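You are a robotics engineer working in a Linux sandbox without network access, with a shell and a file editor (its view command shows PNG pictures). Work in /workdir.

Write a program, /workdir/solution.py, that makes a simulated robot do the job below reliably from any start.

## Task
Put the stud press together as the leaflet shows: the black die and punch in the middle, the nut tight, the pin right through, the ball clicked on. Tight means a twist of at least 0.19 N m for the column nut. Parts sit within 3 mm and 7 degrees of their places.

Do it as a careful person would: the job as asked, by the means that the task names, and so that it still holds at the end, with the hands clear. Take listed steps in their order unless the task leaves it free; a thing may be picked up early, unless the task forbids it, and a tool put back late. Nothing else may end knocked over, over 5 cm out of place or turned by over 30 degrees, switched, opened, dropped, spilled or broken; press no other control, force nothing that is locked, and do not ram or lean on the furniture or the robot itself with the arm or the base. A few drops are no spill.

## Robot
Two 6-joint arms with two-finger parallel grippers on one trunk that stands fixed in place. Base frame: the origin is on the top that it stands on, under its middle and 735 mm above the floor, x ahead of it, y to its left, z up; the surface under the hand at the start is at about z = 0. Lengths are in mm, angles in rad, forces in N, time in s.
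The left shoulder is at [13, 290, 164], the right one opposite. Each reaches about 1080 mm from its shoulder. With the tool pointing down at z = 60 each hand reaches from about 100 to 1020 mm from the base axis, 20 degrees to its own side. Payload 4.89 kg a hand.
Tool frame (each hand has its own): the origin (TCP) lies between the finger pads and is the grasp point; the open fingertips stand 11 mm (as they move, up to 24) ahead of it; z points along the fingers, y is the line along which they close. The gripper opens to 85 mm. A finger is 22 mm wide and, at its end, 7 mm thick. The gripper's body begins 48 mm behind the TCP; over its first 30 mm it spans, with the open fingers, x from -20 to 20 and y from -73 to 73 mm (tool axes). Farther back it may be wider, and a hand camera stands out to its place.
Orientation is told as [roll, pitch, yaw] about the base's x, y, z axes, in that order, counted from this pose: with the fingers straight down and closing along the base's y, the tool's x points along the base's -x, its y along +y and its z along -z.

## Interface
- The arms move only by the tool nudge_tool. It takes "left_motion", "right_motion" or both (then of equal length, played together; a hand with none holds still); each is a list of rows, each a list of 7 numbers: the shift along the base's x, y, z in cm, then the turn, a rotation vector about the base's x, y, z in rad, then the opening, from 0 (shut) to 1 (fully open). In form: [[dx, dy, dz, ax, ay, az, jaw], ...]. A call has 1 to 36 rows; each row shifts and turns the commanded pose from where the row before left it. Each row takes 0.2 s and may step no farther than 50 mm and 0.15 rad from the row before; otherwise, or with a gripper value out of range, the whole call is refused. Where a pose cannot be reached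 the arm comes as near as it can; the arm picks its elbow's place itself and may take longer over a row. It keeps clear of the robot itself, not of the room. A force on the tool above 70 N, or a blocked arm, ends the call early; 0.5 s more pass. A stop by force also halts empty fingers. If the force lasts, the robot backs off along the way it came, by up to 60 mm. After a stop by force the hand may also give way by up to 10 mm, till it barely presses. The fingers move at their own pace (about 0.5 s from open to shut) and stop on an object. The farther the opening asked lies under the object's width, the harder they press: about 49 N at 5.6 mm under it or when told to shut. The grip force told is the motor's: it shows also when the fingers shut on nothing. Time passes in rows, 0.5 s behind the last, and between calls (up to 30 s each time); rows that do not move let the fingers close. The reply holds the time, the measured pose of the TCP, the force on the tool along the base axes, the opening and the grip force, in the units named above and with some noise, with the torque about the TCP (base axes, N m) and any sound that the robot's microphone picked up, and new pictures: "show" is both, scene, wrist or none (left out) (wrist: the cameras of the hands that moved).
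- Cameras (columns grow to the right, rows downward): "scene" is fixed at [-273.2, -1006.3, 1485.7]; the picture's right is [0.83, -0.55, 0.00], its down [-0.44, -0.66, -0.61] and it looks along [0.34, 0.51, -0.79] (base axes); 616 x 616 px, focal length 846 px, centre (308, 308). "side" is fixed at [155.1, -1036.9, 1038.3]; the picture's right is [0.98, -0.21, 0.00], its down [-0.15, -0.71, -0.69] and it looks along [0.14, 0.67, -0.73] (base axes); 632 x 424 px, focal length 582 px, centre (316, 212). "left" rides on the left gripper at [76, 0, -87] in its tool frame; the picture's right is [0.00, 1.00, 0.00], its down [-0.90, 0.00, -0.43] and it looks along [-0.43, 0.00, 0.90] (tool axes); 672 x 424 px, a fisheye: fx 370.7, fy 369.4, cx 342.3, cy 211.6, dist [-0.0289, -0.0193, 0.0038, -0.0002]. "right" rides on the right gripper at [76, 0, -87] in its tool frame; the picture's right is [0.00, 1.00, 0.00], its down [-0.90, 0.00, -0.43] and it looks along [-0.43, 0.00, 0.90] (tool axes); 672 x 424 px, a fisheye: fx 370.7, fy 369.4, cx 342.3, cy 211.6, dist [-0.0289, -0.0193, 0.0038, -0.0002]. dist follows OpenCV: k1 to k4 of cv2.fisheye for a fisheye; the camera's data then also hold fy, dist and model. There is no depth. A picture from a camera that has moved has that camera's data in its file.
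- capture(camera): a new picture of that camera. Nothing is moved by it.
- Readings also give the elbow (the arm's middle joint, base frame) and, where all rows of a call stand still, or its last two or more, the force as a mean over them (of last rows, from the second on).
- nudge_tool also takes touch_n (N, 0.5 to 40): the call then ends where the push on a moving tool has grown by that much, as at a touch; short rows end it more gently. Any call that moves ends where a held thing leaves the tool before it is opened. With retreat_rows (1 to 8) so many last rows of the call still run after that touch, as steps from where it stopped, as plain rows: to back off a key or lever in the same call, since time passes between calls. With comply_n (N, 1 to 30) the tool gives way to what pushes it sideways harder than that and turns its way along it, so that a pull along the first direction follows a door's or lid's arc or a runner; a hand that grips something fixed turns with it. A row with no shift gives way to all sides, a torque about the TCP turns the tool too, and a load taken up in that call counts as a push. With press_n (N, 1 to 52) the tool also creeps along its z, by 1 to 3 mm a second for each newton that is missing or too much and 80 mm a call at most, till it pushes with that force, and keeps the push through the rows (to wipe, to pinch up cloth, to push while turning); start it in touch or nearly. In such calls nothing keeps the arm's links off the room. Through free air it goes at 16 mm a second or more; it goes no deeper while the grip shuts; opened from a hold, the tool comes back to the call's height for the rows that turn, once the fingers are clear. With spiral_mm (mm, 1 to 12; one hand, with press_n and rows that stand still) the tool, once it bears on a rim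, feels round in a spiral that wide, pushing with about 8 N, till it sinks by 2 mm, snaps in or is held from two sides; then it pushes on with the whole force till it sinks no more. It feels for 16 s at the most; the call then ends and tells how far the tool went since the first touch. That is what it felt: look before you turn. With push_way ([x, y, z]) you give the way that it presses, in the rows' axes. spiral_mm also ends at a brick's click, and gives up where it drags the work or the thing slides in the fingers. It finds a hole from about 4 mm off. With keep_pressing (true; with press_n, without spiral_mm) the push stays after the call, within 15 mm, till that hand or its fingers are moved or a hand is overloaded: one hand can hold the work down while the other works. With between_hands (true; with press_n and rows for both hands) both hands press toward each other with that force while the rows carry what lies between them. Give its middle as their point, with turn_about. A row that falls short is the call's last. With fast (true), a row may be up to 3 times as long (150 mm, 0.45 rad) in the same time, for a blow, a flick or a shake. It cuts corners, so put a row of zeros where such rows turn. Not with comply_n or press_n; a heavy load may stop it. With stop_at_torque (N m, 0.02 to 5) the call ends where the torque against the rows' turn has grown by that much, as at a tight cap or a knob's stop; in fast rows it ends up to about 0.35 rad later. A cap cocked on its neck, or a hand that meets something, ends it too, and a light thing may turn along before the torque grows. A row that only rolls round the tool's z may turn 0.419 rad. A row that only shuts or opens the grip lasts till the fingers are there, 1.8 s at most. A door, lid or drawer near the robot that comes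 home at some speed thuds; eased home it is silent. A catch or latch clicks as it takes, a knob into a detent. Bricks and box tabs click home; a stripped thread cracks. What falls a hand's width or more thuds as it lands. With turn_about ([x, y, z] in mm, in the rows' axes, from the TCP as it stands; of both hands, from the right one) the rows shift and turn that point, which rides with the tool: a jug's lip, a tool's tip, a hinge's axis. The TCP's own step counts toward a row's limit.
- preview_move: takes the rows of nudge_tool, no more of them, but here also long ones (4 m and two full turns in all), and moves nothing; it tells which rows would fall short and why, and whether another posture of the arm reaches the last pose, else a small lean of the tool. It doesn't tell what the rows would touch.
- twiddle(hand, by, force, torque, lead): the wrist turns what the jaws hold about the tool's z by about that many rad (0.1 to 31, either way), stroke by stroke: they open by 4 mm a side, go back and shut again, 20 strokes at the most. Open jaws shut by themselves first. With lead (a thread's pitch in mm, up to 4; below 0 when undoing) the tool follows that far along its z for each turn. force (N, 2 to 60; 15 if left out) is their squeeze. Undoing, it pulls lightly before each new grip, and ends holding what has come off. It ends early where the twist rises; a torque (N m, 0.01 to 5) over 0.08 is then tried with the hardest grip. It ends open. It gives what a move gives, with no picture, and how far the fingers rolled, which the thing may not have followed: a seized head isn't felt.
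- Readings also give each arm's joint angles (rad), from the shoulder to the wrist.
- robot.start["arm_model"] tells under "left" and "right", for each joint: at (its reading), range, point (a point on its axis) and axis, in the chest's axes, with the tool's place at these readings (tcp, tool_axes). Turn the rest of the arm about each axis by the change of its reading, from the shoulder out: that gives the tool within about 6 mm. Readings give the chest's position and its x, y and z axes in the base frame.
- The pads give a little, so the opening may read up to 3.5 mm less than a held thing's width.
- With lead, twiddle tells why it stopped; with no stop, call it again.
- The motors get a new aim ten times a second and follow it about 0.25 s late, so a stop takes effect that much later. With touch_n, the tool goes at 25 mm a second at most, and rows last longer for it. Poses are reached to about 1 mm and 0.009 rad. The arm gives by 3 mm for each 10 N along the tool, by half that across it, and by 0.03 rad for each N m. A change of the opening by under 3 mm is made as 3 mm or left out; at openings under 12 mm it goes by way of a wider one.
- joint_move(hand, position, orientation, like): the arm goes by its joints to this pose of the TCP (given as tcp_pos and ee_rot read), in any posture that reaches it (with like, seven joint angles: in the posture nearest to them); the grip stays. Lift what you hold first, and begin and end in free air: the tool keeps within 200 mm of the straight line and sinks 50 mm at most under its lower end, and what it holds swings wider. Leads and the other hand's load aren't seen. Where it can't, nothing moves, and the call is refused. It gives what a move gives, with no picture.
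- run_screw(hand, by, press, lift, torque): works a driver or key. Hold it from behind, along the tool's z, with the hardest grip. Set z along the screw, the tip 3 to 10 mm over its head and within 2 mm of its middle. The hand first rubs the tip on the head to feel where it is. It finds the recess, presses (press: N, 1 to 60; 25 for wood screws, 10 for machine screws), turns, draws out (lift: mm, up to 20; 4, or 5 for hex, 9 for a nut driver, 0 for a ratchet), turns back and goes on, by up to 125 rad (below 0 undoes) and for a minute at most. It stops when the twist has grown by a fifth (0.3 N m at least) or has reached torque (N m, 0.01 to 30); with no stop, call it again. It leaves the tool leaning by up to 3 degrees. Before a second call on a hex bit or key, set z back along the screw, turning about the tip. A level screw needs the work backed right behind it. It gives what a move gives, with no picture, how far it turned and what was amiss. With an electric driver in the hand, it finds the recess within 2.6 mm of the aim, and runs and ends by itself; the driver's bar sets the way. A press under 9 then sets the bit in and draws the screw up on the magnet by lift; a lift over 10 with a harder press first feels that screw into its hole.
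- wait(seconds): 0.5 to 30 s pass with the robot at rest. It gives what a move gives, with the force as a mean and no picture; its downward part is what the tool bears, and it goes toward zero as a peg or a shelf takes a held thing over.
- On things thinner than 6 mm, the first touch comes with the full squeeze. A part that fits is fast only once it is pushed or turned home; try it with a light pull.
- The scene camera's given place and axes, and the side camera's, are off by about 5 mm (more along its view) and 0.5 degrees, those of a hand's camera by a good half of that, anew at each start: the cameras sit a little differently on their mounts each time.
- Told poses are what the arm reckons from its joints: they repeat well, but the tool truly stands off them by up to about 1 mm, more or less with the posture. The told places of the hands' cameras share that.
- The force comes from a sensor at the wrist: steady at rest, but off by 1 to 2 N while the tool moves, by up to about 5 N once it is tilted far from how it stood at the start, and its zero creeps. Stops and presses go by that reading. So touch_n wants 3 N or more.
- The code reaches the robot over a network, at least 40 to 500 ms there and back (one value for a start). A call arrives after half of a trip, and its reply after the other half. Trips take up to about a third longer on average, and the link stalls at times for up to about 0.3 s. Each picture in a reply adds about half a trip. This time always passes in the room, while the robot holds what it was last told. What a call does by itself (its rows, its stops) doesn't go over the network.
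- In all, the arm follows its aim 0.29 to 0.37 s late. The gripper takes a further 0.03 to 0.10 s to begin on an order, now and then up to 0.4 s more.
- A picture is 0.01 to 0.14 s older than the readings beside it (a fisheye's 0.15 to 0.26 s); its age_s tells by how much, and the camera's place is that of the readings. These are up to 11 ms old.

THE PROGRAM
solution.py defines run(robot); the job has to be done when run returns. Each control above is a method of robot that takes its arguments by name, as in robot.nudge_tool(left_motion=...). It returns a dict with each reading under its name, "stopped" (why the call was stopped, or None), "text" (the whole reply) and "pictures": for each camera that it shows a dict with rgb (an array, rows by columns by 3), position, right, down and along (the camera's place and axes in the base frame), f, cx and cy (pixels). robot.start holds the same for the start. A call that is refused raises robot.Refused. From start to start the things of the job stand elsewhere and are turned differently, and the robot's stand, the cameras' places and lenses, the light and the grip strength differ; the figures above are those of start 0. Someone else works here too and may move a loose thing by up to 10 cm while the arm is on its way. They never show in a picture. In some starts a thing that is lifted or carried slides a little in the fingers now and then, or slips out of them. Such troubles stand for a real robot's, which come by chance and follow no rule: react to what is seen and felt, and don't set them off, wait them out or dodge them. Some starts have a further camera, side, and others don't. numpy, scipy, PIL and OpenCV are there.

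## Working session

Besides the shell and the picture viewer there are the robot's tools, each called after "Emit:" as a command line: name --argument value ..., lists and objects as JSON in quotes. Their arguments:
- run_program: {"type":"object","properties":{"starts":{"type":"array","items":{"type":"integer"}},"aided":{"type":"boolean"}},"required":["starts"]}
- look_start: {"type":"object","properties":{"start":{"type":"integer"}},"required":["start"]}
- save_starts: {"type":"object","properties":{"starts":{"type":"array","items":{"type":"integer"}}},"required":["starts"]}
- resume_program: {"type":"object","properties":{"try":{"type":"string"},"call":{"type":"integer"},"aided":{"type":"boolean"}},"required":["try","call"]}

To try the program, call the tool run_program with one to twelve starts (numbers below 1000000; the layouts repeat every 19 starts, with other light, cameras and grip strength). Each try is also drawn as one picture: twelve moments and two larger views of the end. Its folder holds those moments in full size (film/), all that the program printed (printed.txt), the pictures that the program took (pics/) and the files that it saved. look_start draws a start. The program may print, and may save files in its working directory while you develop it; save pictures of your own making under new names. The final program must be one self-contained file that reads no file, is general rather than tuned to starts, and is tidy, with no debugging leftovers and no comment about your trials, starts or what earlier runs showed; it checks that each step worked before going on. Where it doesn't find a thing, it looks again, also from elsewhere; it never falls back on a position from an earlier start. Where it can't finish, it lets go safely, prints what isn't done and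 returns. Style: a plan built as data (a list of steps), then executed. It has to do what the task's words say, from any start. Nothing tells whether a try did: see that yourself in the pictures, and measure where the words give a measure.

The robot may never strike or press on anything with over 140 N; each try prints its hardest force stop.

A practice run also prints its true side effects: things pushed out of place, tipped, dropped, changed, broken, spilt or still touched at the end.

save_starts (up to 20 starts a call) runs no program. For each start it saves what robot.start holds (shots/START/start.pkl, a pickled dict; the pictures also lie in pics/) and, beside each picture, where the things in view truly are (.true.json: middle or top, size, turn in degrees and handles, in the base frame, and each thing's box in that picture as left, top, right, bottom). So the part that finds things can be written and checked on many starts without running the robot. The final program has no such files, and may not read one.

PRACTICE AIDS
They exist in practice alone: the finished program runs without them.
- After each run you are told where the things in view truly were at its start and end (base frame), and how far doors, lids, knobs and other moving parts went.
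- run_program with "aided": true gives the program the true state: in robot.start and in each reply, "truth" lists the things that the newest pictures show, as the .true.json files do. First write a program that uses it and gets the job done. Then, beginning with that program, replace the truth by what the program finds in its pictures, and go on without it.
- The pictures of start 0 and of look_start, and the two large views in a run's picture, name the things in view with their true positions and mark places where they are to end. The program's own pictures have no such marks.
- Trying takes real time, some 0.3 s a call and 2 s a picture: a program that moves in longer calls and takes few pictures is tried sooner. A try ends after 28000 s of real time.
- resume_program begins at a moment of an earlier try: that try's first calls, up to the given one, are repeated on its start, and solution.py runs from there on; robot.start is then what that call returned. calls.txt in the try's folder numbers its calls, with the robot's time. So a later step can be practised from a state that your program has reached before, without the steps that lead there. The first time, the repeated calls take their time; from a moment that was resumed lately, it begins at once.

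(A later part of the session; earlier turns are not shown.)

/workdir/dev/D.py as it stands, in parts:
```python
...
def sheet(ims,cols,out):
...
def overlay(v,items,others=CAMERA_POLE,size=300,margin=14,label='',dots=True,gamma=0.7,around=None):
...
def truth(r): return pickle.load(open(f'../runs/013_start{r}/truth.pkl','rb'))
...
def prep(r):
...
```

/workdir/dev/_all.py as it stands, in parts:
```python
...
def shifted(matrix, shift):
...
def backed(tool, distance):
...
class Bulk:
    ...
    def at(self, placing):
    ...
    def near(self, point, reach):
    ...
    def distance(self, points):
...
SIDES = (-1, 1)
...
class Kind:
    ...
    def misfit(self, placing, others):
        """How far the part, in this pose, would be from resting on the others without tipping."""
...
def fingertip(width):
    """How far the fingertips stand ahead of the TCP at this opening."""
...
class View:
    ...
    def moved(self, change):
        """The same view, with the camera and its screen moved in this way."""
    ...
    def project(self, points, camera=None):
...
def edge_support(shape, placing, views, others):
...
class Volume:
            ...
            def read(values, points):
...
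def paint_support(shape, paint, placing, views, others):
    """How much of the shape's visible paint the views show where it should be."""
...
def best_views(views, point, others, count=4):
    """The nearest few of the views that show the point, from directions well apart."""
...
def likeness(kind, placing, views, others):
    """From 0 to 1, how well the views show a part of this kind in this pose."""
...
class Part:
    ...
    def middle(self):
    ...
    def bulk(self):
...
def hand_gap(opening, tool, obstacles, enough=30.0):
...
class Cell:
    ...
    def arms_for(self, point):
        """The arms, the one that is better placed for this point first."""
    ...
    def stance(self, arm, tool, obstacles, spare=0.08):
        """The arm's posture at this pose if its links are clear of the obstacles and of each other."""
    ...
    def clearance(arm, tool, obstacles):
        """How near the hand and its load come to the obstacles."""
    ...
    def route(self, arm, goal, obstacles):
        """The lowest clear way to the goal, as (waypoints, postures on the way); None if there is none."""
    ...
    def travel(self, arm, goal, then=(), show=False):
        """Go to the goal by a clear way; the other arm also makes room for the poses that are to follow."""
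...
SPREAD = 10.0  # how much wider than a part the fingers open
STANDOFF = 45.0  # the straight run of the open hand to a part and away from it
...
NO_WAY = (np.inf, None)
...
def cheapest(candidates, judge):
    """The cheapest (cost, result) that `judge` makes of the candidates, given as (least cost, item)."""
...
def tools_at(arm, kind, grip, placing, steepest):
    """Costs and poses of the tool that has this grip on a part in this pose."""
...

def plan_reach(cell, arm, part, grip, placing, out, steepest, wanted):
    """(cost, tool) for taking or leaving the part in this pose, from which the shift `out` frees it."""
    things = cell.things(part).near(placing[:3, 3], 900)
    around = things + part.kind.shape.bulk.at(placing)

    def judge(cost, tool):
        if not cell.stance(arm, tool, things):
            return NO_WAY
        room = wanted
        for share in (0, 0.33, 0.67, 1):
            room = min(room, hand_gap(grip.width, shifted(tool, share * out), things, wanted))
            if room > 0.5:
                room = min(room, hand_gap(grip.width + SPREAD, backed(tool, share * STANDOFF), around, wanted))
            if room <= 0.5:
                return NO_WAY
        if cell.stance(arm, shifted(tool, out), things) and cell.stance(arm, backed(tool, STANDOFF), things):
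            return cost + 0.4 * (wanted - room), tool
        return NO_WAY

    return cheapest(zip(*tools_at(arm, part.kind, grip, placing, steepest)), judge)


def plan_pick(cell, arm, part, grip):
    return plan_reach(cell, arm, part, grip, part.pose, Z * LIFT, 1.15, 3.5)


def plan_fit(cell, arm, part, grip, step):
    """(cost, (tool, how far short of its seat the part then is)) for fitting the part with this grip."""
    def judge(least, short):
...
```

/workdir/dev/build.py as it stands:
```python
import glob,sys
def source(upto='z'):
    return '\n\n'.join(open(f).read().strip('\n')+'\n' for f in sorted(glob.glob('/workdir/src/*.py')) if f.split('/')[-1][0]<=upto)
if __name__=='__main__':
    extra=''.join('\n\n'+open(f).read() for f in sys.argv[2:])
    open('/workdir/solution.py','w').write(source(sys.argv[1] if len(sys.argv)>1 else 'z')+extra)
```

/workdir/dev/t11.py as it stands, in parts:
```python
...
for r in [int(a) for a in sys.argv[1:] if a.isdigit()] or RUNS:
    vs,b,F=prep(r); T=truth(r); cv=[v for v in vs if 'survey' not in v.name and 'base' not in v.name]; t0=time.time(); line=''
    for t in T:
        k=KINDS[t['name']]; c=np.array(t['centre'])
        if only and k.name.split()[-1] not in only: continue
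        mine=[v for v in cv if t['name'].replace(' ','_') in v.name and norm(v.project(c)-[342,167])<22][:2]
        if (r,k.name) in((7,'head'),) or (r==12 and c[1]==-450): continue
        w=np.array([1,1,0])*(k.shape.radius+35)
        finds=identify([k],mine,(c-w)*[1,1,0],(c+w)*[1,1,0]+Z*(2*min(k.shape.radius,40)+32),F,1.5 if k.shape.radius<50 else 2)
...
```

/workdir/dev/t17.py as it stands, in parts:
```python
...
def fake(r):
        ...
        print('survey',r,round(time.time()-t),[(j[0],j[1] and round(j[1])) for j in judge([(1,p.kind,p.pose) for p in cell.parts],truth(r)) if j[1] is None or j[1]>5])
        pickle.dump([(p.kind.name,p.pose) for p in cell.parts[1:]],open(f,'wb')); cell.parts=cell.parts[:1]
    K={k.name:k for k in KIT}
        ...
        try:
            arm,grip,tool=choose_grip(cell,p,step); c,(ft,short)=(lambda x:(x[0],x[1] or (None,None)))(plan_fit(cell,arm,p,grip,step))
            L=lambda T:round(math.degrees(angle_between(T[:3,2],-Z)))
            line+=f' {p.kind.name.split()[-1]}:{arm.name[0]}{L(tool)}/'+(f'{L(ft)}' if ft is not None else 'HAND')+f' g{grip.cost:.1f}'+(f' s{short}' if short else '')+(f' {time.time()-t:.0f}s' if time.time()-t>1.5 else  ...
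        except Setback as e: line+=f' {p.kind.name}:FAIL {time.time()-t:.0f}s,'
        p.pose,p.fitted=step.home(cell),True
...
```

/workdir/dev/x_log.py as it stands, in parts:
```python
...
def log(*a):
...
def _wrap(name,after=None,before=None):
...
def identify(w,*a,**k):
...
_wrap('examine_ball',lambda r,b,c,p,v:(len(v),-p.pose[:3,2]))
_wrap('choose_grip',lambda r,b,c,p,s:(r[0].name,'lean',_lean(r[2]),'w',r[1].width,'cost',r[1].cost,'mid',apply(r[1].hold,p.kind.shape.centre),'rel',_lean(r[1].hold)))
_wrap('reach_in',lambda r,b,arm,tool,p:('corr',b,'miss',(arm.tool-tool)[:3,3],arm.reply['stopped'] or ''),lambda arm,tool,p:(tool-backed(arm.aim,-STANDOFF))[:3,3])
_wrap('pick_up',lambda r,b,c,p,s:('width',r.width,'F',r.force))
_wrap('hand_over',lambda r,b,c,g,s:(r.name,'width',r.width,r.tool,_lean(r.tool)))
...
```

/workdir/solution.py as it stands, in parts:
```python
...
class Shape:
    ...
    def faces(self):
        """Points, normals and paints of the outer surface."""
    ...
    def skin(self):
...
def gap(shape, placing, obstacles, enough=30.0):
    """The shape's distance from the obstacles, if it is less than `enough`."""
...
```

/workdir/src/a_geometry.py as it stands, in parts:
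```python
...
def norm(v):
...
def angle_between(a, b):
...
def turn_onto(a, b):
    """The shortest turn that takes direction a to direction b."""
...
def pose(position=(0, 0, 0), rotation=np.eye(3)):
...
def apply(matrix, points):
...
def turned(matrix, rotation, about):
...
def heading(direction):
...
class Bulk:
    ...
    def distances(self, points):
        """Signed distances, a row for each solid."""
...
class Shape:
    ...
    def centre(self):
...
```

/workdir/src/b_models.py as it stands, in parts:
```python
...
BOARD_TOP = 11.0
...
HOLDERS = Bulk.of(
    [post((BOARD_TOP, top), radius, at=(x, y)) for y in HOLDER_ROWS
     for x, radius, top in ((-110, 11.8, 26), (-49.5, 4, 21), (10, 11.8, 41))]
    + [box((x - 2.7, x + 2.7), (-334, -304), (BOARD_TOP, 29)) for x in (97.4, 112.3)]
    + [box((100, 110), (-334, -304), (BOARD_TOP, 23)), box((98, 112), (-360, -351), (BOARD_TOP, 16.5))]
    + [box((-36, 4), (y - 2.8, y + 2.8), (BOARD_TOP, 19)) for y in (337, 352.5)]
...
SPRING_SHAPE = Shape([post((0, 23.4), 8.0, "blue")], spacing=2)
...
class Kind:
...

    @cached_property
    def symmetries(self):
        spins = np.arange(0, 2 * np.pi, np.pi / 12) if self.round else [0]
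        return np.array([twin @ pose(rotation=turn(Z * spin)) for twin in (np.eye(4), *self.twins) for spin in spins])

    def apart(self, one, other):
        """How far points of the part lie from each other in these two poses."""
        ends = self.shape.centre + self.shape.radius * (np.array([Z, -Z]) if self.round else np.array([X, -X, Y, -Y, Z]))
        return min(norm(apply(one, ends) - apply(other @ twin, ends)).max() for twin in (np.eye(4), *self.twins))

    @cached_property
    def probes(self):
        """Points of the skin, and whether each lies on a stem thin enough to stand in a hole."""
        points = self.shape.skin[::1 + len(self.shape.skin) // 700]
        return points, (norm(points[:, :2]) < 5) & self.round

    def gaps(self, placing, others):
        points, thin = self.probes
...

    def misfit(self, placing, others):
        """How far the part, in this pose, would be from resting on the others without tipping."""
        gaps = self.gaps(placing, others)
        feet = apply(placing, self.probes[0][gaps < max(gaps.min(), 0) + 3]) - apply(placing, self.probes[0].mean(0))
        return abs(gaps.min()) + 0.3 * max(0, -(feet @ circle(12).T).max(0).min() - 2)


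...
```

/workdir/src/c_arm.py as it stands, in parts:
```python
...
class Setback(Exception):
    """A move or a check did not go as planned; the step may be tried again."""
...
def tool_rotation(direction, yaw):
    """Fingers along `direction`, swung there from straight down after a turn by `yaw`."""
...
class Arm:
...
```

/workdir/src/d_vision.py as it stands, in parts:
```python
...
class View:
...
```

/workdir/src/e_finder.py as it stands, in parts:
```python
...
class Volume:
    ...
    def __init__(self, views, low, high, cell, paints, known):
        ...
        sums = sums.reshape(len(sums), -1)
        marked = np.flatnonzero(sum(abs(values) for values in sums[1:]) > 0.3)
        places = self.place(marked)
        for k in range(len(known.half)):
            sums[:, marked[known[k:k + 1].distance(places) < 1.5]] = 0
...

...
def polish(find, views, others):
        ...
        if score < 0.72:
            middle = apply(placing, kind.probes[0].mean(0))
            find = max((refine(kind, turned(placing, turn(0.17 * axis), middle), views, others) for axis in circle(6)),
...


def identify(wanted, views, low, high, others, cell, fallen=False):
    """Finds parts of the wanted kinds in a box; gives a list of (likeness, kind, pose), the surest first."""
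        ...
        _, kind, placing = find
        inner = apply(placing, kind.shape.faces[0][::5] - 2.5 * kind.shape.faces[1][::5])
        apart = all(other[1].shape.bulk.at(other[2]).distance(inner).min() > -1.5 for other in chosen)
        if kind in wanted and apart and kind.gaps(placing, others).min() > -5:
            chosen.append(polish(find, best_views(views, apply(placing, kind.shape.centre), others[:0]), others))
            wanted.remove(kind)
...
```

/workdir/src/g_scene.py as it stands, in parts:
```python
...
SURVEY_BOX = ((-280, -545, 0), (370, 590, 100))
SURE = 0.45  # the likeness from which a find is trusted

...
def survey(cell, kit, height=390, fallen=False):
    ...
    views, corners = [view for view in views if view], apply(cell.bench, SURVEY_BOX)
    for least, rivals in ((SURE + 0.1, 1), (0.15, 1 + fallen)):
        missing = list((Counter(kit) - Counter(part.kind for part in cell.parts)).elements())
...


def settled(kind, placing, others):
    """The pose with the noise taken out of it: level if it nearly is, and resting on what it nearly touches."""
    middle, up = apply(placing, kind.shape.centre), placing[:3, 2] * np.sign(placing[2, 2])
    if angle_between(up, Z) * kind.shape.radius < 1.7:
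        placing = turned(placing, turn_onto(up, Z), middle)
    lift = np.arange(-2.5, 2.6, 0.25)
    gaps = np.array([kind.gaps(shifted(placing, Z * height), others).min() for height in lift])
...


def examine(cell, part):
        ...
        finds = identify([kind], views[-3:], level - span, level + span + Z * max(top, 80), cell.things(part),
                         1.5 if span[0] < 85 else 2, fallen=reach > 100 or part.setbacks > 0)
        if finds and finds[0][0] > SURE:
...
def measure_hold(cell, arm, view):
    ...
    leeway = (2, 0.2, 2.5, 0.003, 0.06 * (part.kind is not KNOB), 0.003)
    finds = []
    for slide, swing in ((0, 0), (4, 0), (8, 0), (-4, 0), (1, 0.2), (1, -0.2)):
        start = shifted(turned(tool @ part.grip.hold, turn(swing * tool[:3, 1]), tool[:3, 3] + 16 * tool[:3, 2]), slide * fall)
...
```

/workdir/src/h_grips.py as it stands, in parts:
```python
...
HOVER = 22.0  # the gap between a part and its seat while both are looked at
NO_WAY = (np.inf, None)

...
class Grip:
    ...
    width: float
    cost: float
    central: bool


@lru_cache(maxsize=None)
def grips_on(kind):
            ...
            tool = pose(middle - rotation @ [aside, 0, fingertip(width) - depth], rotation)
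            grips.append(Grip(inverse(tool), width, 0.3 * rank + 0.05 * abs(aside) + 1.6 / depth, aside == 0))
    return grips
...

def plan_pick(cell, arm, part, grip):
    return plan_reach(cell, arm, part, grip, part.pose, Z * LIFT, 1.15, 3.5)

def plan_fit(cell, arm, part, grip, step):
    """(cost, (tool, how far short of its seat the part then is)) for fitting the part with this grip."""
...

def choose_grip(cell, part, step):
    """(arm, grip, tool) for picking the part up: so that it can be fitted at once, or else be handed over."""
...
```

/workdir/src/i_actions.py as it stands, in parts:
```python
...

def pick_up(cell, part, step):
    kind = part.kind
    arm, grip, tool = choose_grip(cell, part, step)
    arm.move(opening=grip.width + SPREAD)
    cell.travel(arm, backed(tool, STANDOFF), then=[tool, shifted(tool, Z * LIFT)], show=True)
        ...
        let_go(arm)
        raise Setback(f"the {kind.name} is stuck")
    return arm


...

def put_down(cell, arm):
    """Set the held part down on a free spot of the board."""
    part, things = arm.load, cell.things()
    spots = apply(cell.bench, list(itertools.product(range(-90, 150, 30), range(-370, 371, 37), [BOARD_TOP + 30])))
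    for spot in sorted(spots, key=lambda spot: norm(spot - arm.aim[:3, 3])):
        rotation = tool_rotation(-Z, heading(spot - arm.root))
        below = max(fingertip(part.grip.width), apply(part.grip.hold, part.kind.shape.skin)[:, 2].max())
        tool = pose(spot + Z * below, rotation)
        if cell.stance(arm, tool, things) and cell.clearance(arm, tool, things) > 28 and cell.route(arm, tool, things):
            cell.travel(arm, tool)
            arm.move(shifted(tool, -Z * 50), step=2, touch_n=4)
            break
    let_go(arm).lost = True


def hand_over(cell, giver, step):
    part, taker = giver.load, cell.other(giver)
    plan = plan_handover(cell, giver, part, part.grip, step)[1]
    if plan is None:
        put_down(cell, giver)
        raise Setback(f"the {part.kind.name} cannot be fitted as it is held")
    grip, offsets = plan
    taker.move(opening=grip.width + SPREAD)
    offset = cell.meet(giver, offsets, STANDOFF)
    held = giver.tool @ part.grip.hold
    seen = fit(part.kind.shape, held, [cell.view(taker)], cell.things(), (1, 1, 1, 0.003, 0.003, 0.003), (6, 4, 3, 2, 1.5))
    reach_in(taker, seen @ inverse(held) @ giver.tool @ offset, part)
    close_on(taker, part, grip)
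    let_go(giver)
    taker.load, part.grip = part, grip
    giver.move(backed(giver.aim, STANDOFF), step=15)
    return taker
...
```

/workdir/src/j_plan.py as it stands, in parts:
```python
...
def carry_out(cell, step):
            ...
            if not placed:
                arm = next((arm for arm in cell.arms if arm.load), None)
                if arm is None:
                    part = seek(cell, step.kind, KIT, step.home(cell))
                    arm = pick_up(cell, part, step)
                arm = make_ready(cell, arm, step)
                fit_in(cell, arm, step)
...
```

```bash
cd /workdir && cat > dev/S.py <<'E'
import build,sys,pickle,glob,os,json,time
_f='/workdir/tmp/_all%d.py'%os.getpid()
open(_f,'w').write(build.source()); os.replace(_f,'/workdir/dev/_all.py')
from _all import *
np.set_printoptions(precision=2,suppress=True,linewidth=170)
E
python3 - <<'E'
p='/workdir/src/h_grips.py'; s=open(p).read()
a=s.index('def plan_reach('); b=s.index('def plan_pick(')
s=s[:a]+'''def plan_reach(cell, arm, part, grip, placing, out, steepest, wanted):
    """(cost, tool) for taking or leaving the part in this pose, from which the shift `out` frees it."""
    costs, tools = tools_at(arm, part.kind, grip, placing, steepest)
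    things = cell.things(part)
    around = things + part.kind.shape.bulk.at(placing)

    def crowding(room):
        return np.where(room > 0.5, 0.4 * np.maximum(wanted - room, 0), np.inf)

    def judge(_, k):
        tool, room = tools[k], wanted
        if not all(cell.stance(arm, place, things) for place in (tool, shifted(tool, out), backed(tool, STANDOFF))):
            return NO_WAY
        for share in (0, 0.33, 0.67, 1):
            room = min(room, hand_gap(grip.width + SPREAD, backed(tool, share * STANDOFF), around, wanted))
            if room <= 0.5:
                return NO_WAY
            room = min(room, hand_gap(grip.width, shifted(tool, share * out), things, wanted))
        return costs[k] + crowding(room), tool

    corners = np.array([(x, side * (grip.width / 2 + y), fingertip(grip.width), 1)
                        for x in (-11, -4, 4, 11) for side in SIDES for y in (0, 6, 12)])
    corners = (corners @ tools.transpose(0, 2, 1))[..., :3]
    room = things.near(corners[0].mean(0), 70).distance(corners.reshape(-1, 3)).reshape(len(tools), -1).min(1)
    return cheapest(zip(costs + crowding(room), range(len(tools))), judge)


'''+s[b:]
open(p,'w').write(s)
E
cd dev && (python3 t17.py 3 4 5 7 8 > ../tmp/o1.txt 2>&1 & python3 t17.py 9 12 13 17 18 > ../tmp/o2.txt 2>&1; wait); cat ../tmp/o1.txt ../tmp/o2.txt
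```

```text
survey 3 25 []
3  die:l21/45 g1.5 s2.5, die:r15/15 g0.7, die:r0/0 g0.4, fence:l24/30 g0.4, head:l0/0 g0.1, washer:l0/0 g0.4 s2.0, nut:l0/0 g0.4 s8.3, spring:r0/0 g0.2, spring:r0/0 g0.2, spring:r0/0 g0.3, punch:r0/0 g0.1, punch:r0/0 g0.1, punch:r3/0 g0.1, lever:r0/0 g0.3, pin:r6/0 g0.5, ball:l0/0 g0.2 s1.3,
survey 4 37 []
4  die:r0/0 g0.7, die:r0/0 g0.4, die:r7/0 g0.7, fence:l15/15 g0.4, head:l0/0 g0.1, washer:l0/0 g0.4 s2.0, nut:l1/15 g0.5 s8.3, spring:r10/0 g0.2, spring:r10/0 g0.4, spring:r0/0 g0.2, punch:r3/0 g0.1, punch:r0/0 g0.1, punch:r0/0 g0.1, lever:r11/0 g0.3, pin:r6/0 g0.5, ball:l0/0 g0.2 s1.3,
survey 5 34 []
5  die:r0/0 g0.7, black die:FAIL 17s, die:r15/15 g0.7, fence:l0/0 g0.5, head:l0/0 g0.1, washer:l0/0 g0.4 s2.0, nut:l0/0 g0.4 s8.3, spring:r0/0 g0.2, spring:r0/0 g0.2, spring:r0/0 g0.2, punch:r4/0 g0.1, punch:r0/0 g0.1, punch:r0/0 g0.1, lever:r0/0 g0.3, pin:r5/0 g0.5, ball:l15/15 g0.2 s1.3,
survey 7 33 [('fence', 44), ('spring', 7)]
7  die:r0/0 g0.4, die:r15/15 g0.7, die:r50/15 g1.1 3s, fence:l10/0 g0.4, head:l0/0 g0.1, washer:l12/15 g0.8 s4.0 2s, nut:l0/0 g0.4 s8.3, spring:r9/0 g0.2, spring:FAIL 53s, spring:l0/0 g0.4, punch:r0/0 g0.1, punch:r0/0 g0.1, punch:r0/0 g0.1, lever:r0/0 g0.3, pin:r1/0 g0.5, ball:l4/15 g0.2 s1.3,
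survey 8 23 []
8  die:r8/0 g0.7, die:r56/45 g1.5 s2.5, die:r0/0 g0.7, fence:l0/0 g0.4, head:l0/0 g0.1, washer:l6/0 g0.8 2s, nut:l0/0 g0.4 s8.3, spring:r0/0 g0.2, spring:r7/0 g0.2, spring:r0/0 g0.2, punch:r0/0 g0.1, punch:r0/0 g0.1, punch:r5/0 g0.1, lever:r9/0 g0.3, pin:r9/0 g0.4, ball:l8/0 g0.2 s1.3,
9  die:r6/0 g0.6, die:r0/0 g0.7, die:r6/0 g0.6, fence:l9/0 g0.4, head:l0/0 g0.1, washer:l6/0 g0.4 s2.0 2s, nut:r7/HAND g0.2 2s, spring:r15/15 g0.3, spring:r8/0 g0.2, spring:r0/0 g0.2, punch:r4/0 g0.1, punch:r0/0 g0.1, punch:r0/0 g0.1, lever:r0/0 g0.3, pin:r1/0 g0.5, ball:l0/0 g0.2 s1.3,
12  die:r0/0 g0.4, die:l0/0 g0.4, die:r0/0 g0.4, fence:l11/15 g0.4, head:l0/0 g0.1, washer:l0/0 g0.4 s2.0, nut:l0/0 g0.4 s8.3, spring:l0/0 g0.4, spring:r50/45 g1.2, spring:r0/0 g0.2, punch:r0/0 g0.1, punch:r0/0 g0.1, punch:r0/0 g0.1, lever:r6/15 g0.3, pin:r6/0 g0.5, ball:l0/0 g0.2 s1.3,
13  brass die:FAIL 112s, die:r22/45 g1.2 2s, die:r0/0 g0.7, fence:l1/0 g0.4, head:l0/0 g0.1, washer:l8/0 g0.4 s2.0, nut:l0/0 g0.4 s8.3, spring:r0/0 g0.2, spring:r9/0 g0.7, spring:r0/0 g0.2, punch:r4/0 g0.1, punch:r0/0 g0.1, punch:r0/0 g0.1, lever:r0/0 g0.3, pin:r7/0 g0.5, ball:l13/0 g0.2 s1.3,
17  die:r0/0 g0.7, die:l15/15 g0.7 2s, die:r0/0 g0.4, fence:l0/0 g0.4, head:l0/0 g0.1, washer:l0/0 g0.4 s2.0, nut:l0/0 g0.4 s8.3, spring:r0/0 g0.2, spring:r15/15 g0.3, spring:r10/0 g0.2, punch:r3/0 g0.1, punch:r0/0 g0.1, punch:r0/0 g0.1, lever:r0/0 g0.3, pin:r8/0 g0.6, ball:l0/0 g0.2 s1.3,
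18  die:r6/0 g0.7, die:r15/15 g0.7, die:r6/0 g0.4, fence:l12/HAND g1.4 3s, head:l0/0 g0.1, washer:l0/0 g0.4 s2.0, nut:l0/0 g0.4 s8.3, spring:FAIL 11s, spring:r0/0 g0.2, spring:r10/0 g0.2, punch:r0/0 g0.1, punch:r0/0 g0.1, punch:r0/0 g0.1, lever:r0/0 g0.3, pin:r7/0 g0.5, ball:l0/0 g0.2 s1.3,
```

```bash
cd /workdir/dev && cat > t18.py <<'E'
from t17 import *
ims=[]
for r,name,tn in ((5,'black die','eyelet_die'),(7,'spring','spring'),(13,'brass die','stud_die'),(18,'spring','spring'),(7,'fence','fence'),(18,'fence','fence')):
    cell=fake(r); vs,b,F=prep(r)
    for p in cell.parts:
        if p.kind.name==name and (name=='fence' or abs(p.pose[2,2])<0.8):
            near=sorted((round(gap(p.kind.shape,p.pose,q.bulk,99)),q.kind.name) for q in cell.parts if q is not p)[:2]
            print(r,name,p.middle,p.middle-b[:3,3],p.pose[:3,2],near,round(gap(p.kind.shape,p.pose,(HOLDERS).at(b),99)),[t['centre'] for t in truth(r) if name=='fence' and 'fence' in t['name']])
            m=sorted([v for v in vs if tn in v.name],key=lambda v:norm(v.project(p.middle)-[342,167]))[:2]
            ims+=[overlay(v,[(p.kind.shape,p.pose)],F[:0],300,70 if name!='fence' else 10,f'{r} {name}') for v in m]
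sheet(ims,4,'../tmp/a.png')
E
python3 t18.py
```

```text
5 black die [ 216.85 -334.59   21.24] [-127.72 -273.89   20.51] [-0.55  0.74  0.38] [(18, 'brass die'), (78, 'brass die')] 6 []
7 spring [135.08 -54.7    6.44] [-160.91  -44.07    6.17] [ 0.99 -0.05 -0.15] [(29, 'fence'), (55, 'brass die')] 99 []
13 brass die [254.33 -53.21  20.48] [ -90.74 -144.3    20.26] [0.54 0.75 0.39] [(27, 'brass punch'), (37, 'spring')] 7 []
18 spring [ 183.07 -340.28    6.86] [-162.2  -330.3     6.71] [ 0.99 -0.03 -0.14] [(60, 'black die'), (90, 'brass die')] 34 []
7 fence [150.76  67.53  26.83] [-145.22   78.16   26.56] [ 0.17 -0.01  0.99] [(29, 'spring'), (97, 'brass punch')] 68 [[111.0, 69.0, 7.0]]
18 fence [176.04 104.64  17.04] [-169.22  114.63   16.89] [ 0.97  0.15 -0.18] [(99, 'ball'), (99, 'base')] 60 [[176.0, 104.0, 7.0]]
```

View /workdir/tmp/a.png

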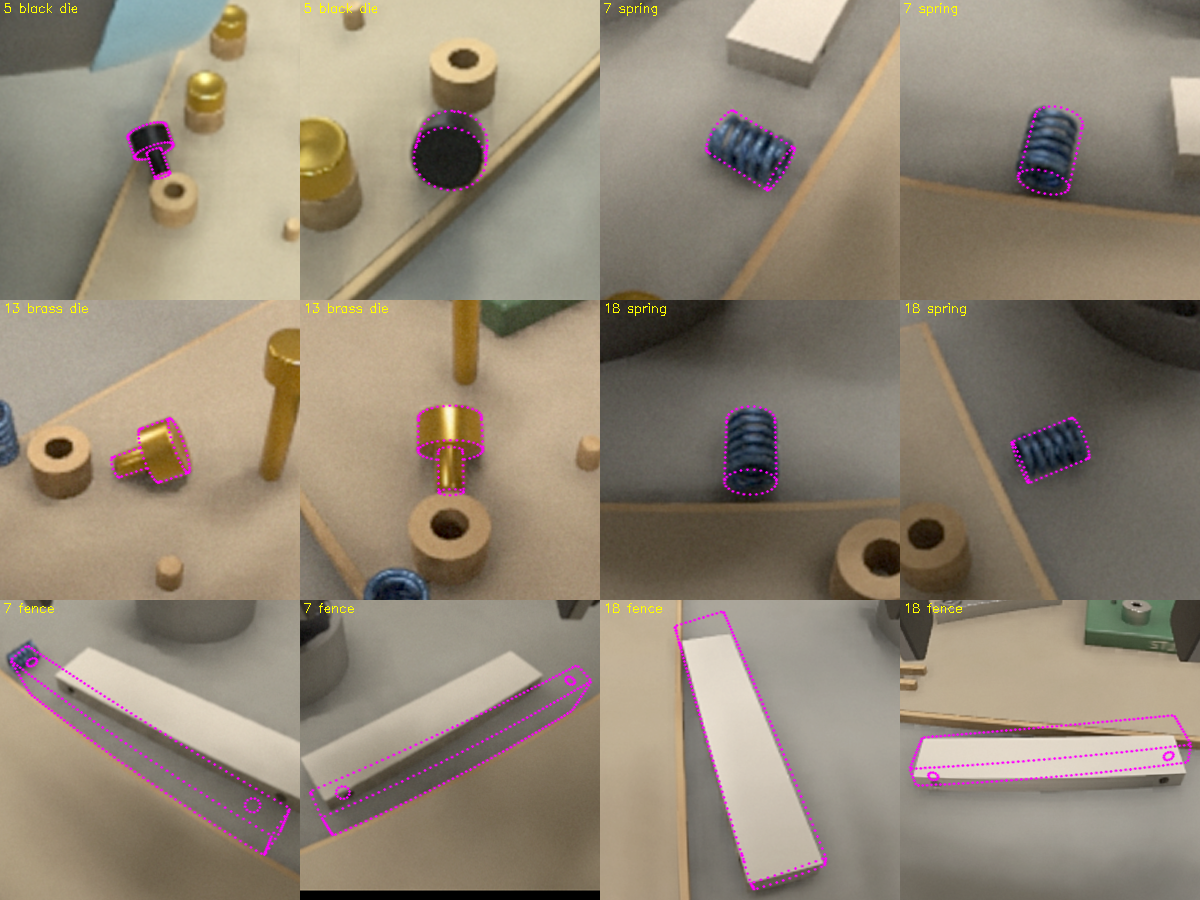

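```bash
cd /workdir && python3 - <<'E'
p='src/e_finder.py'; s=open(p).read()
s=s.replace('''        marked = np.flatnonzero(sum(abs(values) for values in sums[1:]) > 0.3)
        places''','''        marked = np.flatnonzero(sum(abs(values) for values in sums[1:]) > 0.3)
        marked = marked[self.place(marked)[:, 2] > BOARD_TOP + 2]
        places''')
open(p,'w').write(s)
p='src/g_scene.py'; s=open(p).read()
a=s.index('    middle, up = apply(placing, kind.shape.centre)'); b=s.index('    lift = np.arange(-2.5')
s=s[:a]+'''    for mask in ((0, 0, 1), (1, 1, 0)) if kind.round else np.eye(3):
        up = placing[:3, :3] @ (placing[2, :3] * mask)
        if angle_between(up, Z) * kind.shape.radius < 2:
            placing = turned(placing, turn_onto(up, Z), apply(placing, kind.shape.centre))
'''+s[b:]
open(p,'w').write(s)
p='src/h_grips.py'; s=open(p).read()
s=s.replace('''    cost: float
    central: bool
''','''    cost: float
    pinch: int
    central: bool
''').replace("+ 1.6 / depth, aside == 0))","+ 1.6 / depth, rank, aside == 0))")
a=s.index('def choose_grip(')
s=s[:a]+'''def picks_of(cell, part):
    """The grips that are not too steep for the lying part, as (least cost, (arm, grip, their own cost))."""
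    picks = [(tools_at(arm, part.kind, grip, part.pose, STEEPEST)[0].min(), arm, grip, grip.cost + 0.5 * rank)
             for rank, arm in enumerate(cell.arms_for(part.middle)) for grip in grips_on(part.kind)]
    return [(least + cost, (arm, grip, cost)) for least, arm, grip, cost in picks if least < np.inf]


def plan_pick(cell, part, arm, grip, cost):
    """(cost, (arm, grip, tool)) for picking the part up in this way."""
    more, tool = plan_reach(cell, arm, part, grip, part.pose, Z * LIFT, STEEPEST, 3.5)
    return cost + more, (arm, grip, tool)


def plain_picks(cell, part):
    """The best way to pick the part up by each of its pinches, whatever is to follow; the best of them first."""
    picks = picks_of(cell, part)
    bests = [cheapest([pick for pick in picks if pick[1][1].pinch == rank], lambda _, choice: plan_pick(cell, part, *choice))
             for rank in range(len(part.kind.pinches))]
    return [pick for cost, pick in sorted(bests, key=lambda best: best[0]) if pick]


def choose_pick(cell, part, step):
    """(arm, grip, tool): so that the part can be fitted at once, or else be handed over, or at least be moved."""
    def judge(_, choice):
        cost, pick = plan_pick(cell, part, *choice)
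        return (cost + plan_fit(cell, pick[0], part, pick[1], step)[0], pick) if cost < np.inf else NO_WAY

    direct = cheapest([(least + least_fit_cost(cell, *choice[:2], step), choice) for least, choice in picks_of(cell, part)], judge)[1]
    picks = [direct] if direct else plain_picks(cell, part)
    if len(picks) > 1:
        return next((pick for pick in picks if plan_handover(cell, pick[0], part, pick[1], step)[1]), picks[0])
    return picks[0] if picks else None
'''
a=s.index('def plan_pick(cell, arm, part, grip):'); b=s.index('def plan_fit(')
s=s[:a]+s[b:]
s=s.replace('NO_WAY = (np.inf, None)','STEEPEST = 1.15  # how far the hand may lean to pick a part up\nNO_WAY = (np.inf, None)')
open(p,'w').write(s)
p='src/i_actions.py'; s=open(p).read()
s=s.replace('''def pick_up(cell, part, step):
    kind = part.kind
    arm, grip, tool = choose_grip(cell, part, step)
''','''def pick_up(cell, part, arm, grip, tool):
    kind = part.kind
''').replace('''        raise Setback(f"the {kind.name} is stuck")
    return arm
''','''        raise Setback(f"the {kind.name} is stuck")
''')
a=s.index('def put_down('); b=s.index('def hand_over(')
s=s[:a]+'''def put_down(cell, arm):
    """Set the held part down on a free spot of the board."""
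    part, things = arm.load, cell.things()
    below = max(fingertip(part.grip.width), apply(part.grip.hold, part.kind.shape.skin)[:, 2].max())
    spots = apply(cell.bench, list(itertools.product(range(-90, 150, 20), range(-370, 371, 20), [BOARD_TOP + 20])))
    room = things[things.distances(spots).min(1) > 0][1:].distance(spots) if False else cell.freedom(spots)
    for k in np.argsort(norm(spots - arm.aim[:3, 3]) / 12 - np.minimum(room, 70 + part.kind.shape.radius))[:150]:
        tool = pose(spots[k] + Z * below, tool_rotation(-Z, heading(spots[k] - arm.root)))
        if cell.stance(arm, tool, things) and cell.clearance(arm, tool, things) > 18 and cell.route(arm, tool, things):
            cell.travel(arm, tool)
            arm.move(shifted(tool, -Z * 35), step=2, touch_n=4)
            break
    let_go(arm).lost = True


def fetch(cell, part, step):
    """Pick the part up for this step and give the arm; where it is hemmed in, first move its nearest neighbour away."""
    if pick := choose_pick(cell, part, step):
        pick_up(cell, part, *pick)
        return pick[0]
    loose = [other for other in cell.parts if not (other is part or other.fitted or other.lost)]
    for other in sorted(loose, key=lambda other: gap(part.kind.shape, part.pose, other.bulk, 80)):
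        if gap(part.kind.shape, part.pose, other.bulk, 80) < 80 and examine(cell, other) and (picks := plain_picks(cell, other)):
            pick_up(cell, other, *picks[0])
            put_down(cell, picks[0][0])
            examine(cell, other)
            break
    raise Setback(f"there was no room to take the {part.kind.name}")


'''+s[b:]
s=s.replace('''    room = things[things.distances(spots).min(1) > 0][1:].distance(spots) if False else cell.freedom(spots)
''','''    room = things[things.centre[:, 0, 2] > BOARD_TOP].distance(spots)
''')
open(p,'w').write(s)
p='src/j_plan.py'; s=open(p).read()
s=s.replace("arm = pick_up(cell, part, step)","arm = fetch(cell, part, step)")
s=s.replace('''                arm = next((arm for arm in cell.arms if arm.load), None)
                if arm is None:
''','''                arm = next((arm for arm in cell.arms if arm.load), None)
                if arm and arm.load is not part:
                    put_down(cell, arm)
                if not (arm and arm.load):
''')
open(p,'w').write(s)
p='dev/x_log.py'; s=open(p).read()
s=s.replace("_wrap('choose_grip',lambda r,b,c,p,s:(r[0].name","_wrap('choose_pick',lambda r,b,c,p,s:('NONE',) if r is None else (r[0].name")
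s=s.replace("_wrap('pick_up',lambda r,b,c,p,s:('width',r.width,'F',r.force))","_wrap('pick_up',lambda r,b,c,p,a,g,t:('width',a.width,'F',a.force))")
open(p,'w').write(s)
p='dev/t17.py'; s=open(p).read()
s=s.replace('''        pickle.dump([(p.kind.name''','''        cv=[v for v in vs if 'survey' not in v.name and 'base' not in v.name]
        for p in cell.parts[1:]:
            m=sorted(cv,key=lambda v:norm(v.project(p.middle)-[342,167]))[:2]; w=np.array([1,1,0])*(p.kind.shape.radius+35); c=p.middle*[1,1,0]
            fs=identify([p.kind],m,c-w,c+w+Z*max(80,p.middle[2]+p.kind.shape.radius+30),cell.things(p),1.5 if w[0]<85 else 2)
            if fs and fs[0][0]>SURE: p.pose=fs[0][2]
            else: print('   close fail',p.kind.name,fs and fs[0][0])
        pickle.dump([(p.kind.name''').replace("arm,grip,tool=choose_grip(cell,p,step);","arm,grip,tool=choose_pick(cell,p,step);").replace("else 'HAND')","else 'HAND' if plan_handover(cell,arm,p,grip,step)[1] else 'MOVE')").replace("except Setback as e","except TypeError as e")
open(p,'w').write(s)
E
rm tmp/finds*.pkl; cd dev && (python3 t17.py 3 4 5 7 8 > ../tmp/o1.txt 2>&1 & python3 t17.py 9 12 13 17 18 > ../tmp/o2.txt 2>&1; wait); cat ../tmp/o1.txt ../tmp/o2.txt | sed 's/ g0\.[0-9]//g'
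```

```text
survey 3 27 []
3  die:l20/45 g1.2 s5.0, die:r15/15, die:r0/0, fence:l24/30, head:l0/0, washer:l0/0 s2.0, nut:l0/0 s8.3, spring:r0/0, spring:r0/0, spring:r0/0, punch:r0/0, punch:r0/0, punch:r0/0, lever:r0/0, pin:r0/0, ball:l15/0 s1.3,
survey 4 32 [('spring', 326)]
   close fail ball 0.44661397576322037
   close fail spring 0.34633202225066495
   close fail spring 0.20803420838505038
4  die:r0/0, die:r0/0, die:r0/0, fence:l15/15, head:l0/0, washer:l0/0 s2.0, nut:l2/15 s8.3, spring:r0/0, spring:FAIL 3s, spring:r9/0, punch:r0/0, punch:r0/0, punch:r0/0, lever:r11/0, pin:r2/0, ball:l0/0 s1.3,
survey 5 31 []
5  die:r0/0, die:r63/0 g1.5, die:r15/15, fence:l0/0, head:l0/0, washer:l0/0 s2.0, nut:l0/0 s8.3, spring:r0/0, spring:r0/0, spring:r0/0, punch:r0/0, punch:r0/0, punch:r0/0, lever:r0/0, pin:r6/0, ball:l15/15 s1.3,
survey 7 26 []
7  die:r0/0, die:l0/0, die:r32/30 s2.5 2s, fence:l2/HAND g1.0, head:l0/0, washer:l15/15 s4.0 2s, nut:l0/0 s8.3, spring:r0/0, spring:l0/0, spring:r15/HAND g1.3 9s, punch:r0/0, punch:r0/0, punch:r0/0, lever:r0/0, pin:r0/0, ball:l10/0 s1.3,
survey 8 25 []
8  die:r0/0, die:r48/45 g1.2 s5.0, die:r0/0, fence:l0/0, head:l0/0, washer:l0/0 s2.0, nut:l0/0 s8.3, spring:r0/0, spring:r0/0, spring:r0/0, punch:r0/0, punch:r0/0, punch:r0/0, lever:r9/0, pin:r2/0, ball:l4/15 s1.3,
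survey 9 34 [('nut', 154)]
   close fail washer 0.35140266023430894
   close fail nut 0.23872397820054228
9  die:r0/0, die:r0/0, die:r0/0, fence:l10/0, head:l0/0, washer:l0/0 5s, nut:l14/15 g1.2 s8.3, spring:r15/15, spring:r0/0, spring:r0/0, punch:r0/0, punch:r0/0, punch:r0/0, lever:r0/0, pin:r1/0, ball:l0/0 s1.3,
survey 12 26 []
12  die:r0/0, die:l0/0, die:r0/0, fence:l11/15, head:l0/0, washer:l0/0 s2.0, nut:l0/0 s8.3, spring:l0/0, spring:r60/30, spring:r0/0, punch:r0/0, punch:r0/0, punch:r0/0, lever:r6/15, pin:r1/0, ball:l0/0 s1.3,
survey 13 24 []
13  die:r23/45 g1.2 s5.0 3s, die:r22/45 g1.3 2s, die:r0/0, fence:l0/0, head:l0/0, washer:l0/0 s2.0, nut:l0/0 s8.3, spring:r0/0, spring:l0/0, spring:r0/0, punch:r0/0, punch:r0/0, punch:r0/0, lever:r0/0, pin:r4/0, ball:l0/0 s1.3,
survey 17 29 []
17  die:r0/0, die:l15/15, die:r0/0, fence:l0/0, head:l0/0, washer:l0/0 s2.0, nut:l0/0 s8.3, spring:r0/0, spring:r15/15, spring:r0/0, punch:r0/0, punch:r0/0, punch:r0/0, lever:r0/0, pin:r6/0, ball:l12/0 s1.3,
survey 18 33 [('spring', 49)]
18  die:r0/0, die:r0/0, die:r0/0, fence:l2/HAND g1.4, head:l0/0, washer:l0/0 s2.0, nut:l0/0 s8.3, spring:FAIL 2s, spring:r0/0, spring:r45/45 g1.2, punch:r0/0, punch:r0/0, punch:r0/0, lever:r0/0, pin:r4/0, ball:l3/15 s1.3,
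```

```bash
cd /workdir/dev && cat > t18.py <<'E'
from t17 import *
ims=[]
for r,name,tn in ((4,'spring','spring'),(18,'spring','spring'),(4,'ball','ball'),(9,'washer','washer')):
    cell=fake(r); vs,b,F=prep(r); sv=[v for v in vs if 'survey' in v.name]
    T=[np.array(t['centre']) for t in truth(r) if tn in t['name']]
    print(r,name,[(t-b[:3,3]).round() for t in T],[(p.middle-b[:3,3]).round() for p in cell.parts if p.kind.name==name])
    for p in cell.parts:
        if p.kind.name==name:
            d=min(norm(t-p.middle) for t in T)
            if name!='spring':
                m=sorted([v for v in vs if tn in v.name],key=lambda v:norm(v.project(p.middle)-[342,167]))[:2]
                print(edge_support(p.kind.shape,p.pose,m,cell.things(p)),paint_support(p.kind.shape,p.kind.paint,p.pose,m,cell.things(p)),p.kind.misfit(p.pose,cell.things(p)))
            elif d>5: m=best_views(sv,p.middle,F[:0])[:2]; print(likeness(p.kind,p.pose,best_views(sv,p.middle,F[:0]),cell.things(p)))
            else: continue
            ims+=[overlay(v,[(p.kind.shape,p.pose)],F[:0],200,20,f'{r} {name}') for v in m]
    if name=='spring':
        for t in T:
            if min(norm(t-p.middle) for p in cell.parts)>5: ims+=[overlay(v,[(SPRING_SHAPE,pose(t-SPRING_SHAPE.centre))],F[:0],200,20,f'{r} true',False) for v in best_views(sv,t,F[:0])[:2]]
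sheet(ims,6,'../tmp/a.png')
E
python3 t18.py
```

```text
4 spring [array([ -57., -143.,   23.]), array([ 179., -405.,   23.]), array([ 100., -430.,   12.])] [array([ 181., -404.,   23.]), array([ 101., -428.,   12.]), array([ 101., -428.,   13.])]
18 spring [array([-107., -137.,   23.]), array([-162., -331.,    8.]), array([ -57., -129.,   23.])] [array([-161., -330.,    8.]), array([-107., -137.,   23.]), array([-161., -330.,    8.])]
4 ball [array([245., 299.,  15.])] [array([243., 299.,  16.])]
0.6399916482251631 0.8830920464552201 0.18110519965676986
9 washer [array([-15., 345.,  23.])] [array([-15., 344.,  22.])]
0.8103207526039969 0.9973257912784071 7.168376807480798
```

View /workdir/tmp/a.png

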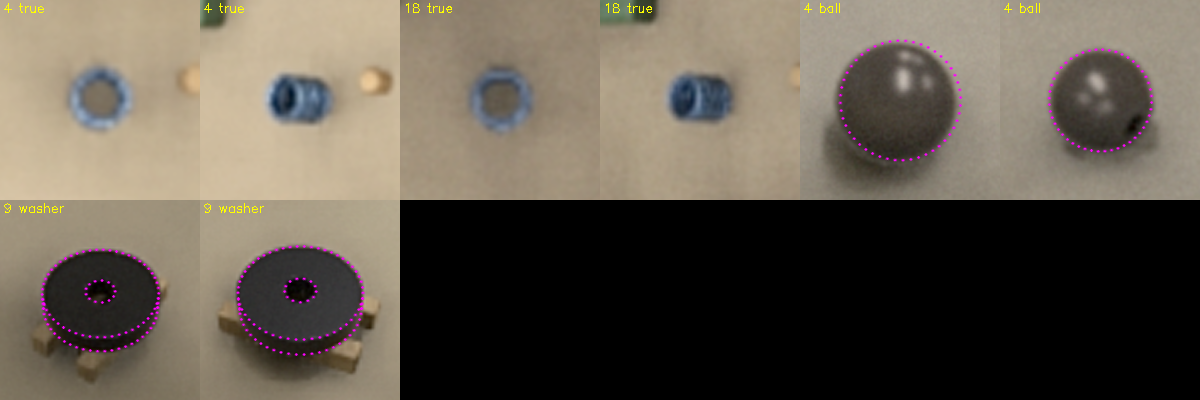

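```bash
cd /workdir && python3 - <<'E'
p='src/b_models.py'; s=open(p).read()
a=s.index('    @cached_property\n    def probes'); b=s.index('    def misfit(')
s=s[:a]+'''    @cached_property
    def probes(self):
        return self.shape.skin[::1 + len(self.shape.skin) // 700]

    def gaps(self, placing, others, points=None):
        """How far points of the part's skin are from the others; a thin stem may stand in anything round."""
        points = self.probes if points is None else points
        others = others.near(apply(placing, self.shape.centre), self.shape.radius + 15)
        distances = others.distances(apply(placing, points))
        distances[np.ix_(~others.flat[:, 0, 0], (norm(points[:, :2]) < 5) & self.round)] = 1e3
        return distances.min(0, initial=30)

    def overlaps(self, placing, others):
        points, normals, _ = self.shape.faces
        return self.gaps(placing, others, (points - 2.5 * normals)[::5]).min() < -1.5

'''+s[b:]
s=s.replace("self.probes[0][gaps","self.probes[gaps").replace("self.probes[0].mean(0)","self.probes.mean(0)")
open(p,'w').write(s)
p='src/e_finder.py'; s=open(p).read()
s=s.replace("kind.probes[0].mean(0)","kind.probes.mean(0)")
a=s.index("        inner = apply(placing, kind.shape.faces[0]"); b=s.index("            chosen.append(polish")
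s=s[:a]+'''        if kind in wanted and not kind.overlaps(placing, sum((other.shape.bulk.at(at) for _, other, at in chosen), others)):
'''+s[b:]
s=s.replace("def identify(wanted, views, low, high, others, cell, fallen=False):","def identify(wanted, views, low, high, others, cell, fallen=False, hints=()):")
s=s.replace('''    finds = []
    for kind in dict.fromkeys(wanted):''','''    finds = [refine(kind, placing, views, others) for kind, placing in hints]
    for kind in dict.fromkeys(wanted):''')
open(p,'w').write(s)
p='src/g_scene.py'; s=open(p).read()
s=s.replace("fallen=reach > 100 or part.setbacks > 0)","reach > 100 or part.setbacks > 0, [(kind, part.pose)])")
s=s.replace("SURE = 0.45 ","SURE = 0.42 ").replace("((SURE + 0.1, 1)","((0.52, 1)")
open(p,'w').write(s)
E
python3 dev/build.py z dev/x_log.py && python3 -m pyflakes solution.py 2>&1 | head; python3 -c "import solution"; wc solution.py
```

```text
python3.13: No module named pyflakes
  2076  12448 103747 solution.py
```

Emit:
run_program --starts '[1,0]' --aided true

```text
start 1: the program ran to its end; ended at 2686 s after 255 calls; force stops 0; side effects: none; picture: runs/015_start1/film.png
truly, at the start (base frame, mm): edge fence middle [208.0, 159.0, 28.0], turned 79.0 degrees; press head middle [373.0, 245.0, 48.0], turned 73.0 degrees; thick washer middle [330.0, 385.0, 23.0], turned -90.0 degrees; stud die middle [235.0, -195.0, 26.0], turned -90.0 degrees; return spring middle [208.0, 46.0, 23.0], turned 169.0 degrees; stud punch middle [355.0, -195.0, 43.0], turned -90.0 degrees; eyelet die middle [241.0, -283.0, 24.0], turned 61.0 degrees; return spring middle [220.0, -240.0, 23.0], turned 12.0 degrees; eyelet punch middle [375.0, -270.0, 43.0], turned -19.0 degrees; stud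 die middle [291.0, -60.0, 24.0], turned 3.0 degrees; return spring middle [505.0, -297.0, 23.0], turned 52.0 degrees; stud punch middle [328.0, -97.0, 43.0], turned 96.0 degrees; press lever middle [467.0, -170.0, 58.0], turned -90.0 degrees; pivot pin middle [449.0, -294.0, 27.0], turned 24.0 degrees; column nut middle [442.0, 404.0, 19.0], turned -166.0 degrees; handle ball middle [507.0, 363.0, 26.0], turned -166.0 degrees
truly, at the end (base frame, mm): edge fence middle [378.0, 40.0, 46.0], turned 90.0 degrees; press head middle [404.0, 40.0, 122.0], turned -90.0 degrees; thick washer middle [459.0, 40.0, 160.0], turned -159.0 degrees; stud die middle [345.0, -13.0, 44.0], turned -77.0 degrees; return spring middle [208.0, 46.0, 23.0], turned 169.0 degrees; stud punch middle [355.0, -195.0, 43.0], turned -90.0 degrees; eyelet die middle [345.0, 40.0, 44.0], turned 73.0 degrees; return spring middle [220.0, -240.0, 23.0], turned 12.0 degrees; eyelet punch middle [375.0, -270.0, 43.0], turned -19.0 degrees; stud die middle [345.0, 91.0, 44.0], turned 52.0 degrees; return spring middle [505.0, -297.0, 23.0], turned 52.0 degrees; stud punch middle [328.0, -97.0, 43.0], turned 96.0 degrees; press lever middle [422.0, -225.0, 58.0], turned -88.0 degrees; pivot pin middle [450.0, -294.0, 27.0], turned 6.0 degrees; column nut middle [458.0, 39.0, 171.0], turned 10.0 degrees; handle ball middle [507.0, 363.0, 26.0], turned -166.0 degrees
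Setback: there was no room to take the nut.
Setback: there was no room to take the nut.
Setback: the nut is not down tight.
Setback: the nut is not down tight.
Setback: the nut is not down tight.
Setback: the left arm did not get where it was sent (out of reach).
Setback: the nut is not down tight.
Not fitted: nut, spring, spring, spring, brass punch, black punch, brass punch, lever, pin, ball.

start 0: the program ran to its end; ended at 237 s after 78 calls; force stops 0; side effects: none; picture: runs/015_start0/film.png
truly, at the start (base frame, mm): edge fence middle [208.0, 226.0, 28.0], turned -114.0 degrees; press head middle [464.0, 169.0, 48.0], turned -179.0 degrees; thick washer middle [330.0, 285.0, 23.0], turned -90.0 degrees; stud die middle [235.0, -295.0, 26.0], turned -90.0 degrees; return spring middle [261.0, -342.0, 23.0], turned -19.0 degrees; stud punch middle [355.0, -295.0, 43.0], turned -90.0 degrees; eyelet die middle [222.0, -337.0, 24.0], turned 94.0 degrees; return spring middle [262.0, -455.0, 23.0], turned 112.0 degrees; eyelet punch middle [389.0, -390.0, 43.0], turned -178.0 degrees; stud die middle [280.0, -155.0, 24.0], turned 42.0 degrees; return spring middle [287.0, -36.0, 23.0], turned 105.0 degrees; stud punch middle [347.0, -201.0, 43.0], turned 8.0 degrees; press lever middle [462.0, -262.0, 58.0], turned -32.0 degrees; pivot pin middle [450.0, -394.0, 27.0], turned 24.0 degrees; column nut middle [404.0, 350.0, 19.0], turned 77.0 degrees; handle ball middle [629.0, 301.0, 15.0], turned -58.0 degrees
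truly, at the end (base frame, mm): edge fence middle [356.0, 130.0, 28.0], turned -44.0 degrees; press head middle [464.0, 168.0, 48.0], turned -179.0 degrees; thick washer middle [330.0, 285.0, 23.0], turned -90.0 degrees; stud die middle [345.0, -112.0, 44.0], turned 165.0 degrees; return spring middle [261.0, -342.0, 23.0], turned -19.0 degrees; stud punch middle [355.0, -295.0, 43.0], turned -90.0 degrees; eyelet die middle [345.0, -60.0, 44.0], turned 64.0 degrees; return spring middle [262.0, -455.0, 23.0], turned 112.0 degrees; eyelet punch middle [389.0, -390.0, 43.0], turned -178.0 degrees; stud die middle [345.0, -8.0, 44.0], turned 53.0 degrees; return spring middle [287.0, -36.0, 23.0], turned 104.0 degrees; stud punch middle [347.0, -201.0, 43.0], turned 8.0 degrees; press lever middle [462.0, -262.0, 58.0], turned -32.0 degrees; pivot pin middle [450.0, -394.0, 27.0], turned 20.0 degrees; column nut middle [404.0, 350.0, 19.0], turned 77.0 degrees; handle ball middle [629.0, 301.0, 15.0], turned -58.0 degrees
Setback: no clear way for the left arm.
Setback: no clear way for the left arm.
Setback: no clear way for the left arm.
Setback: no clear way for the left arm.
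Setback: no clear way for the left arm.
Setback: no clear way for the left arm.
Setback: no clear way for the left arm.
Setback: no clear way for the left arm.
Not fitted: fence, head, washer, nut, spring, spring, spring, brass punch, black punch, brass punch, lever, pin, ball.
```

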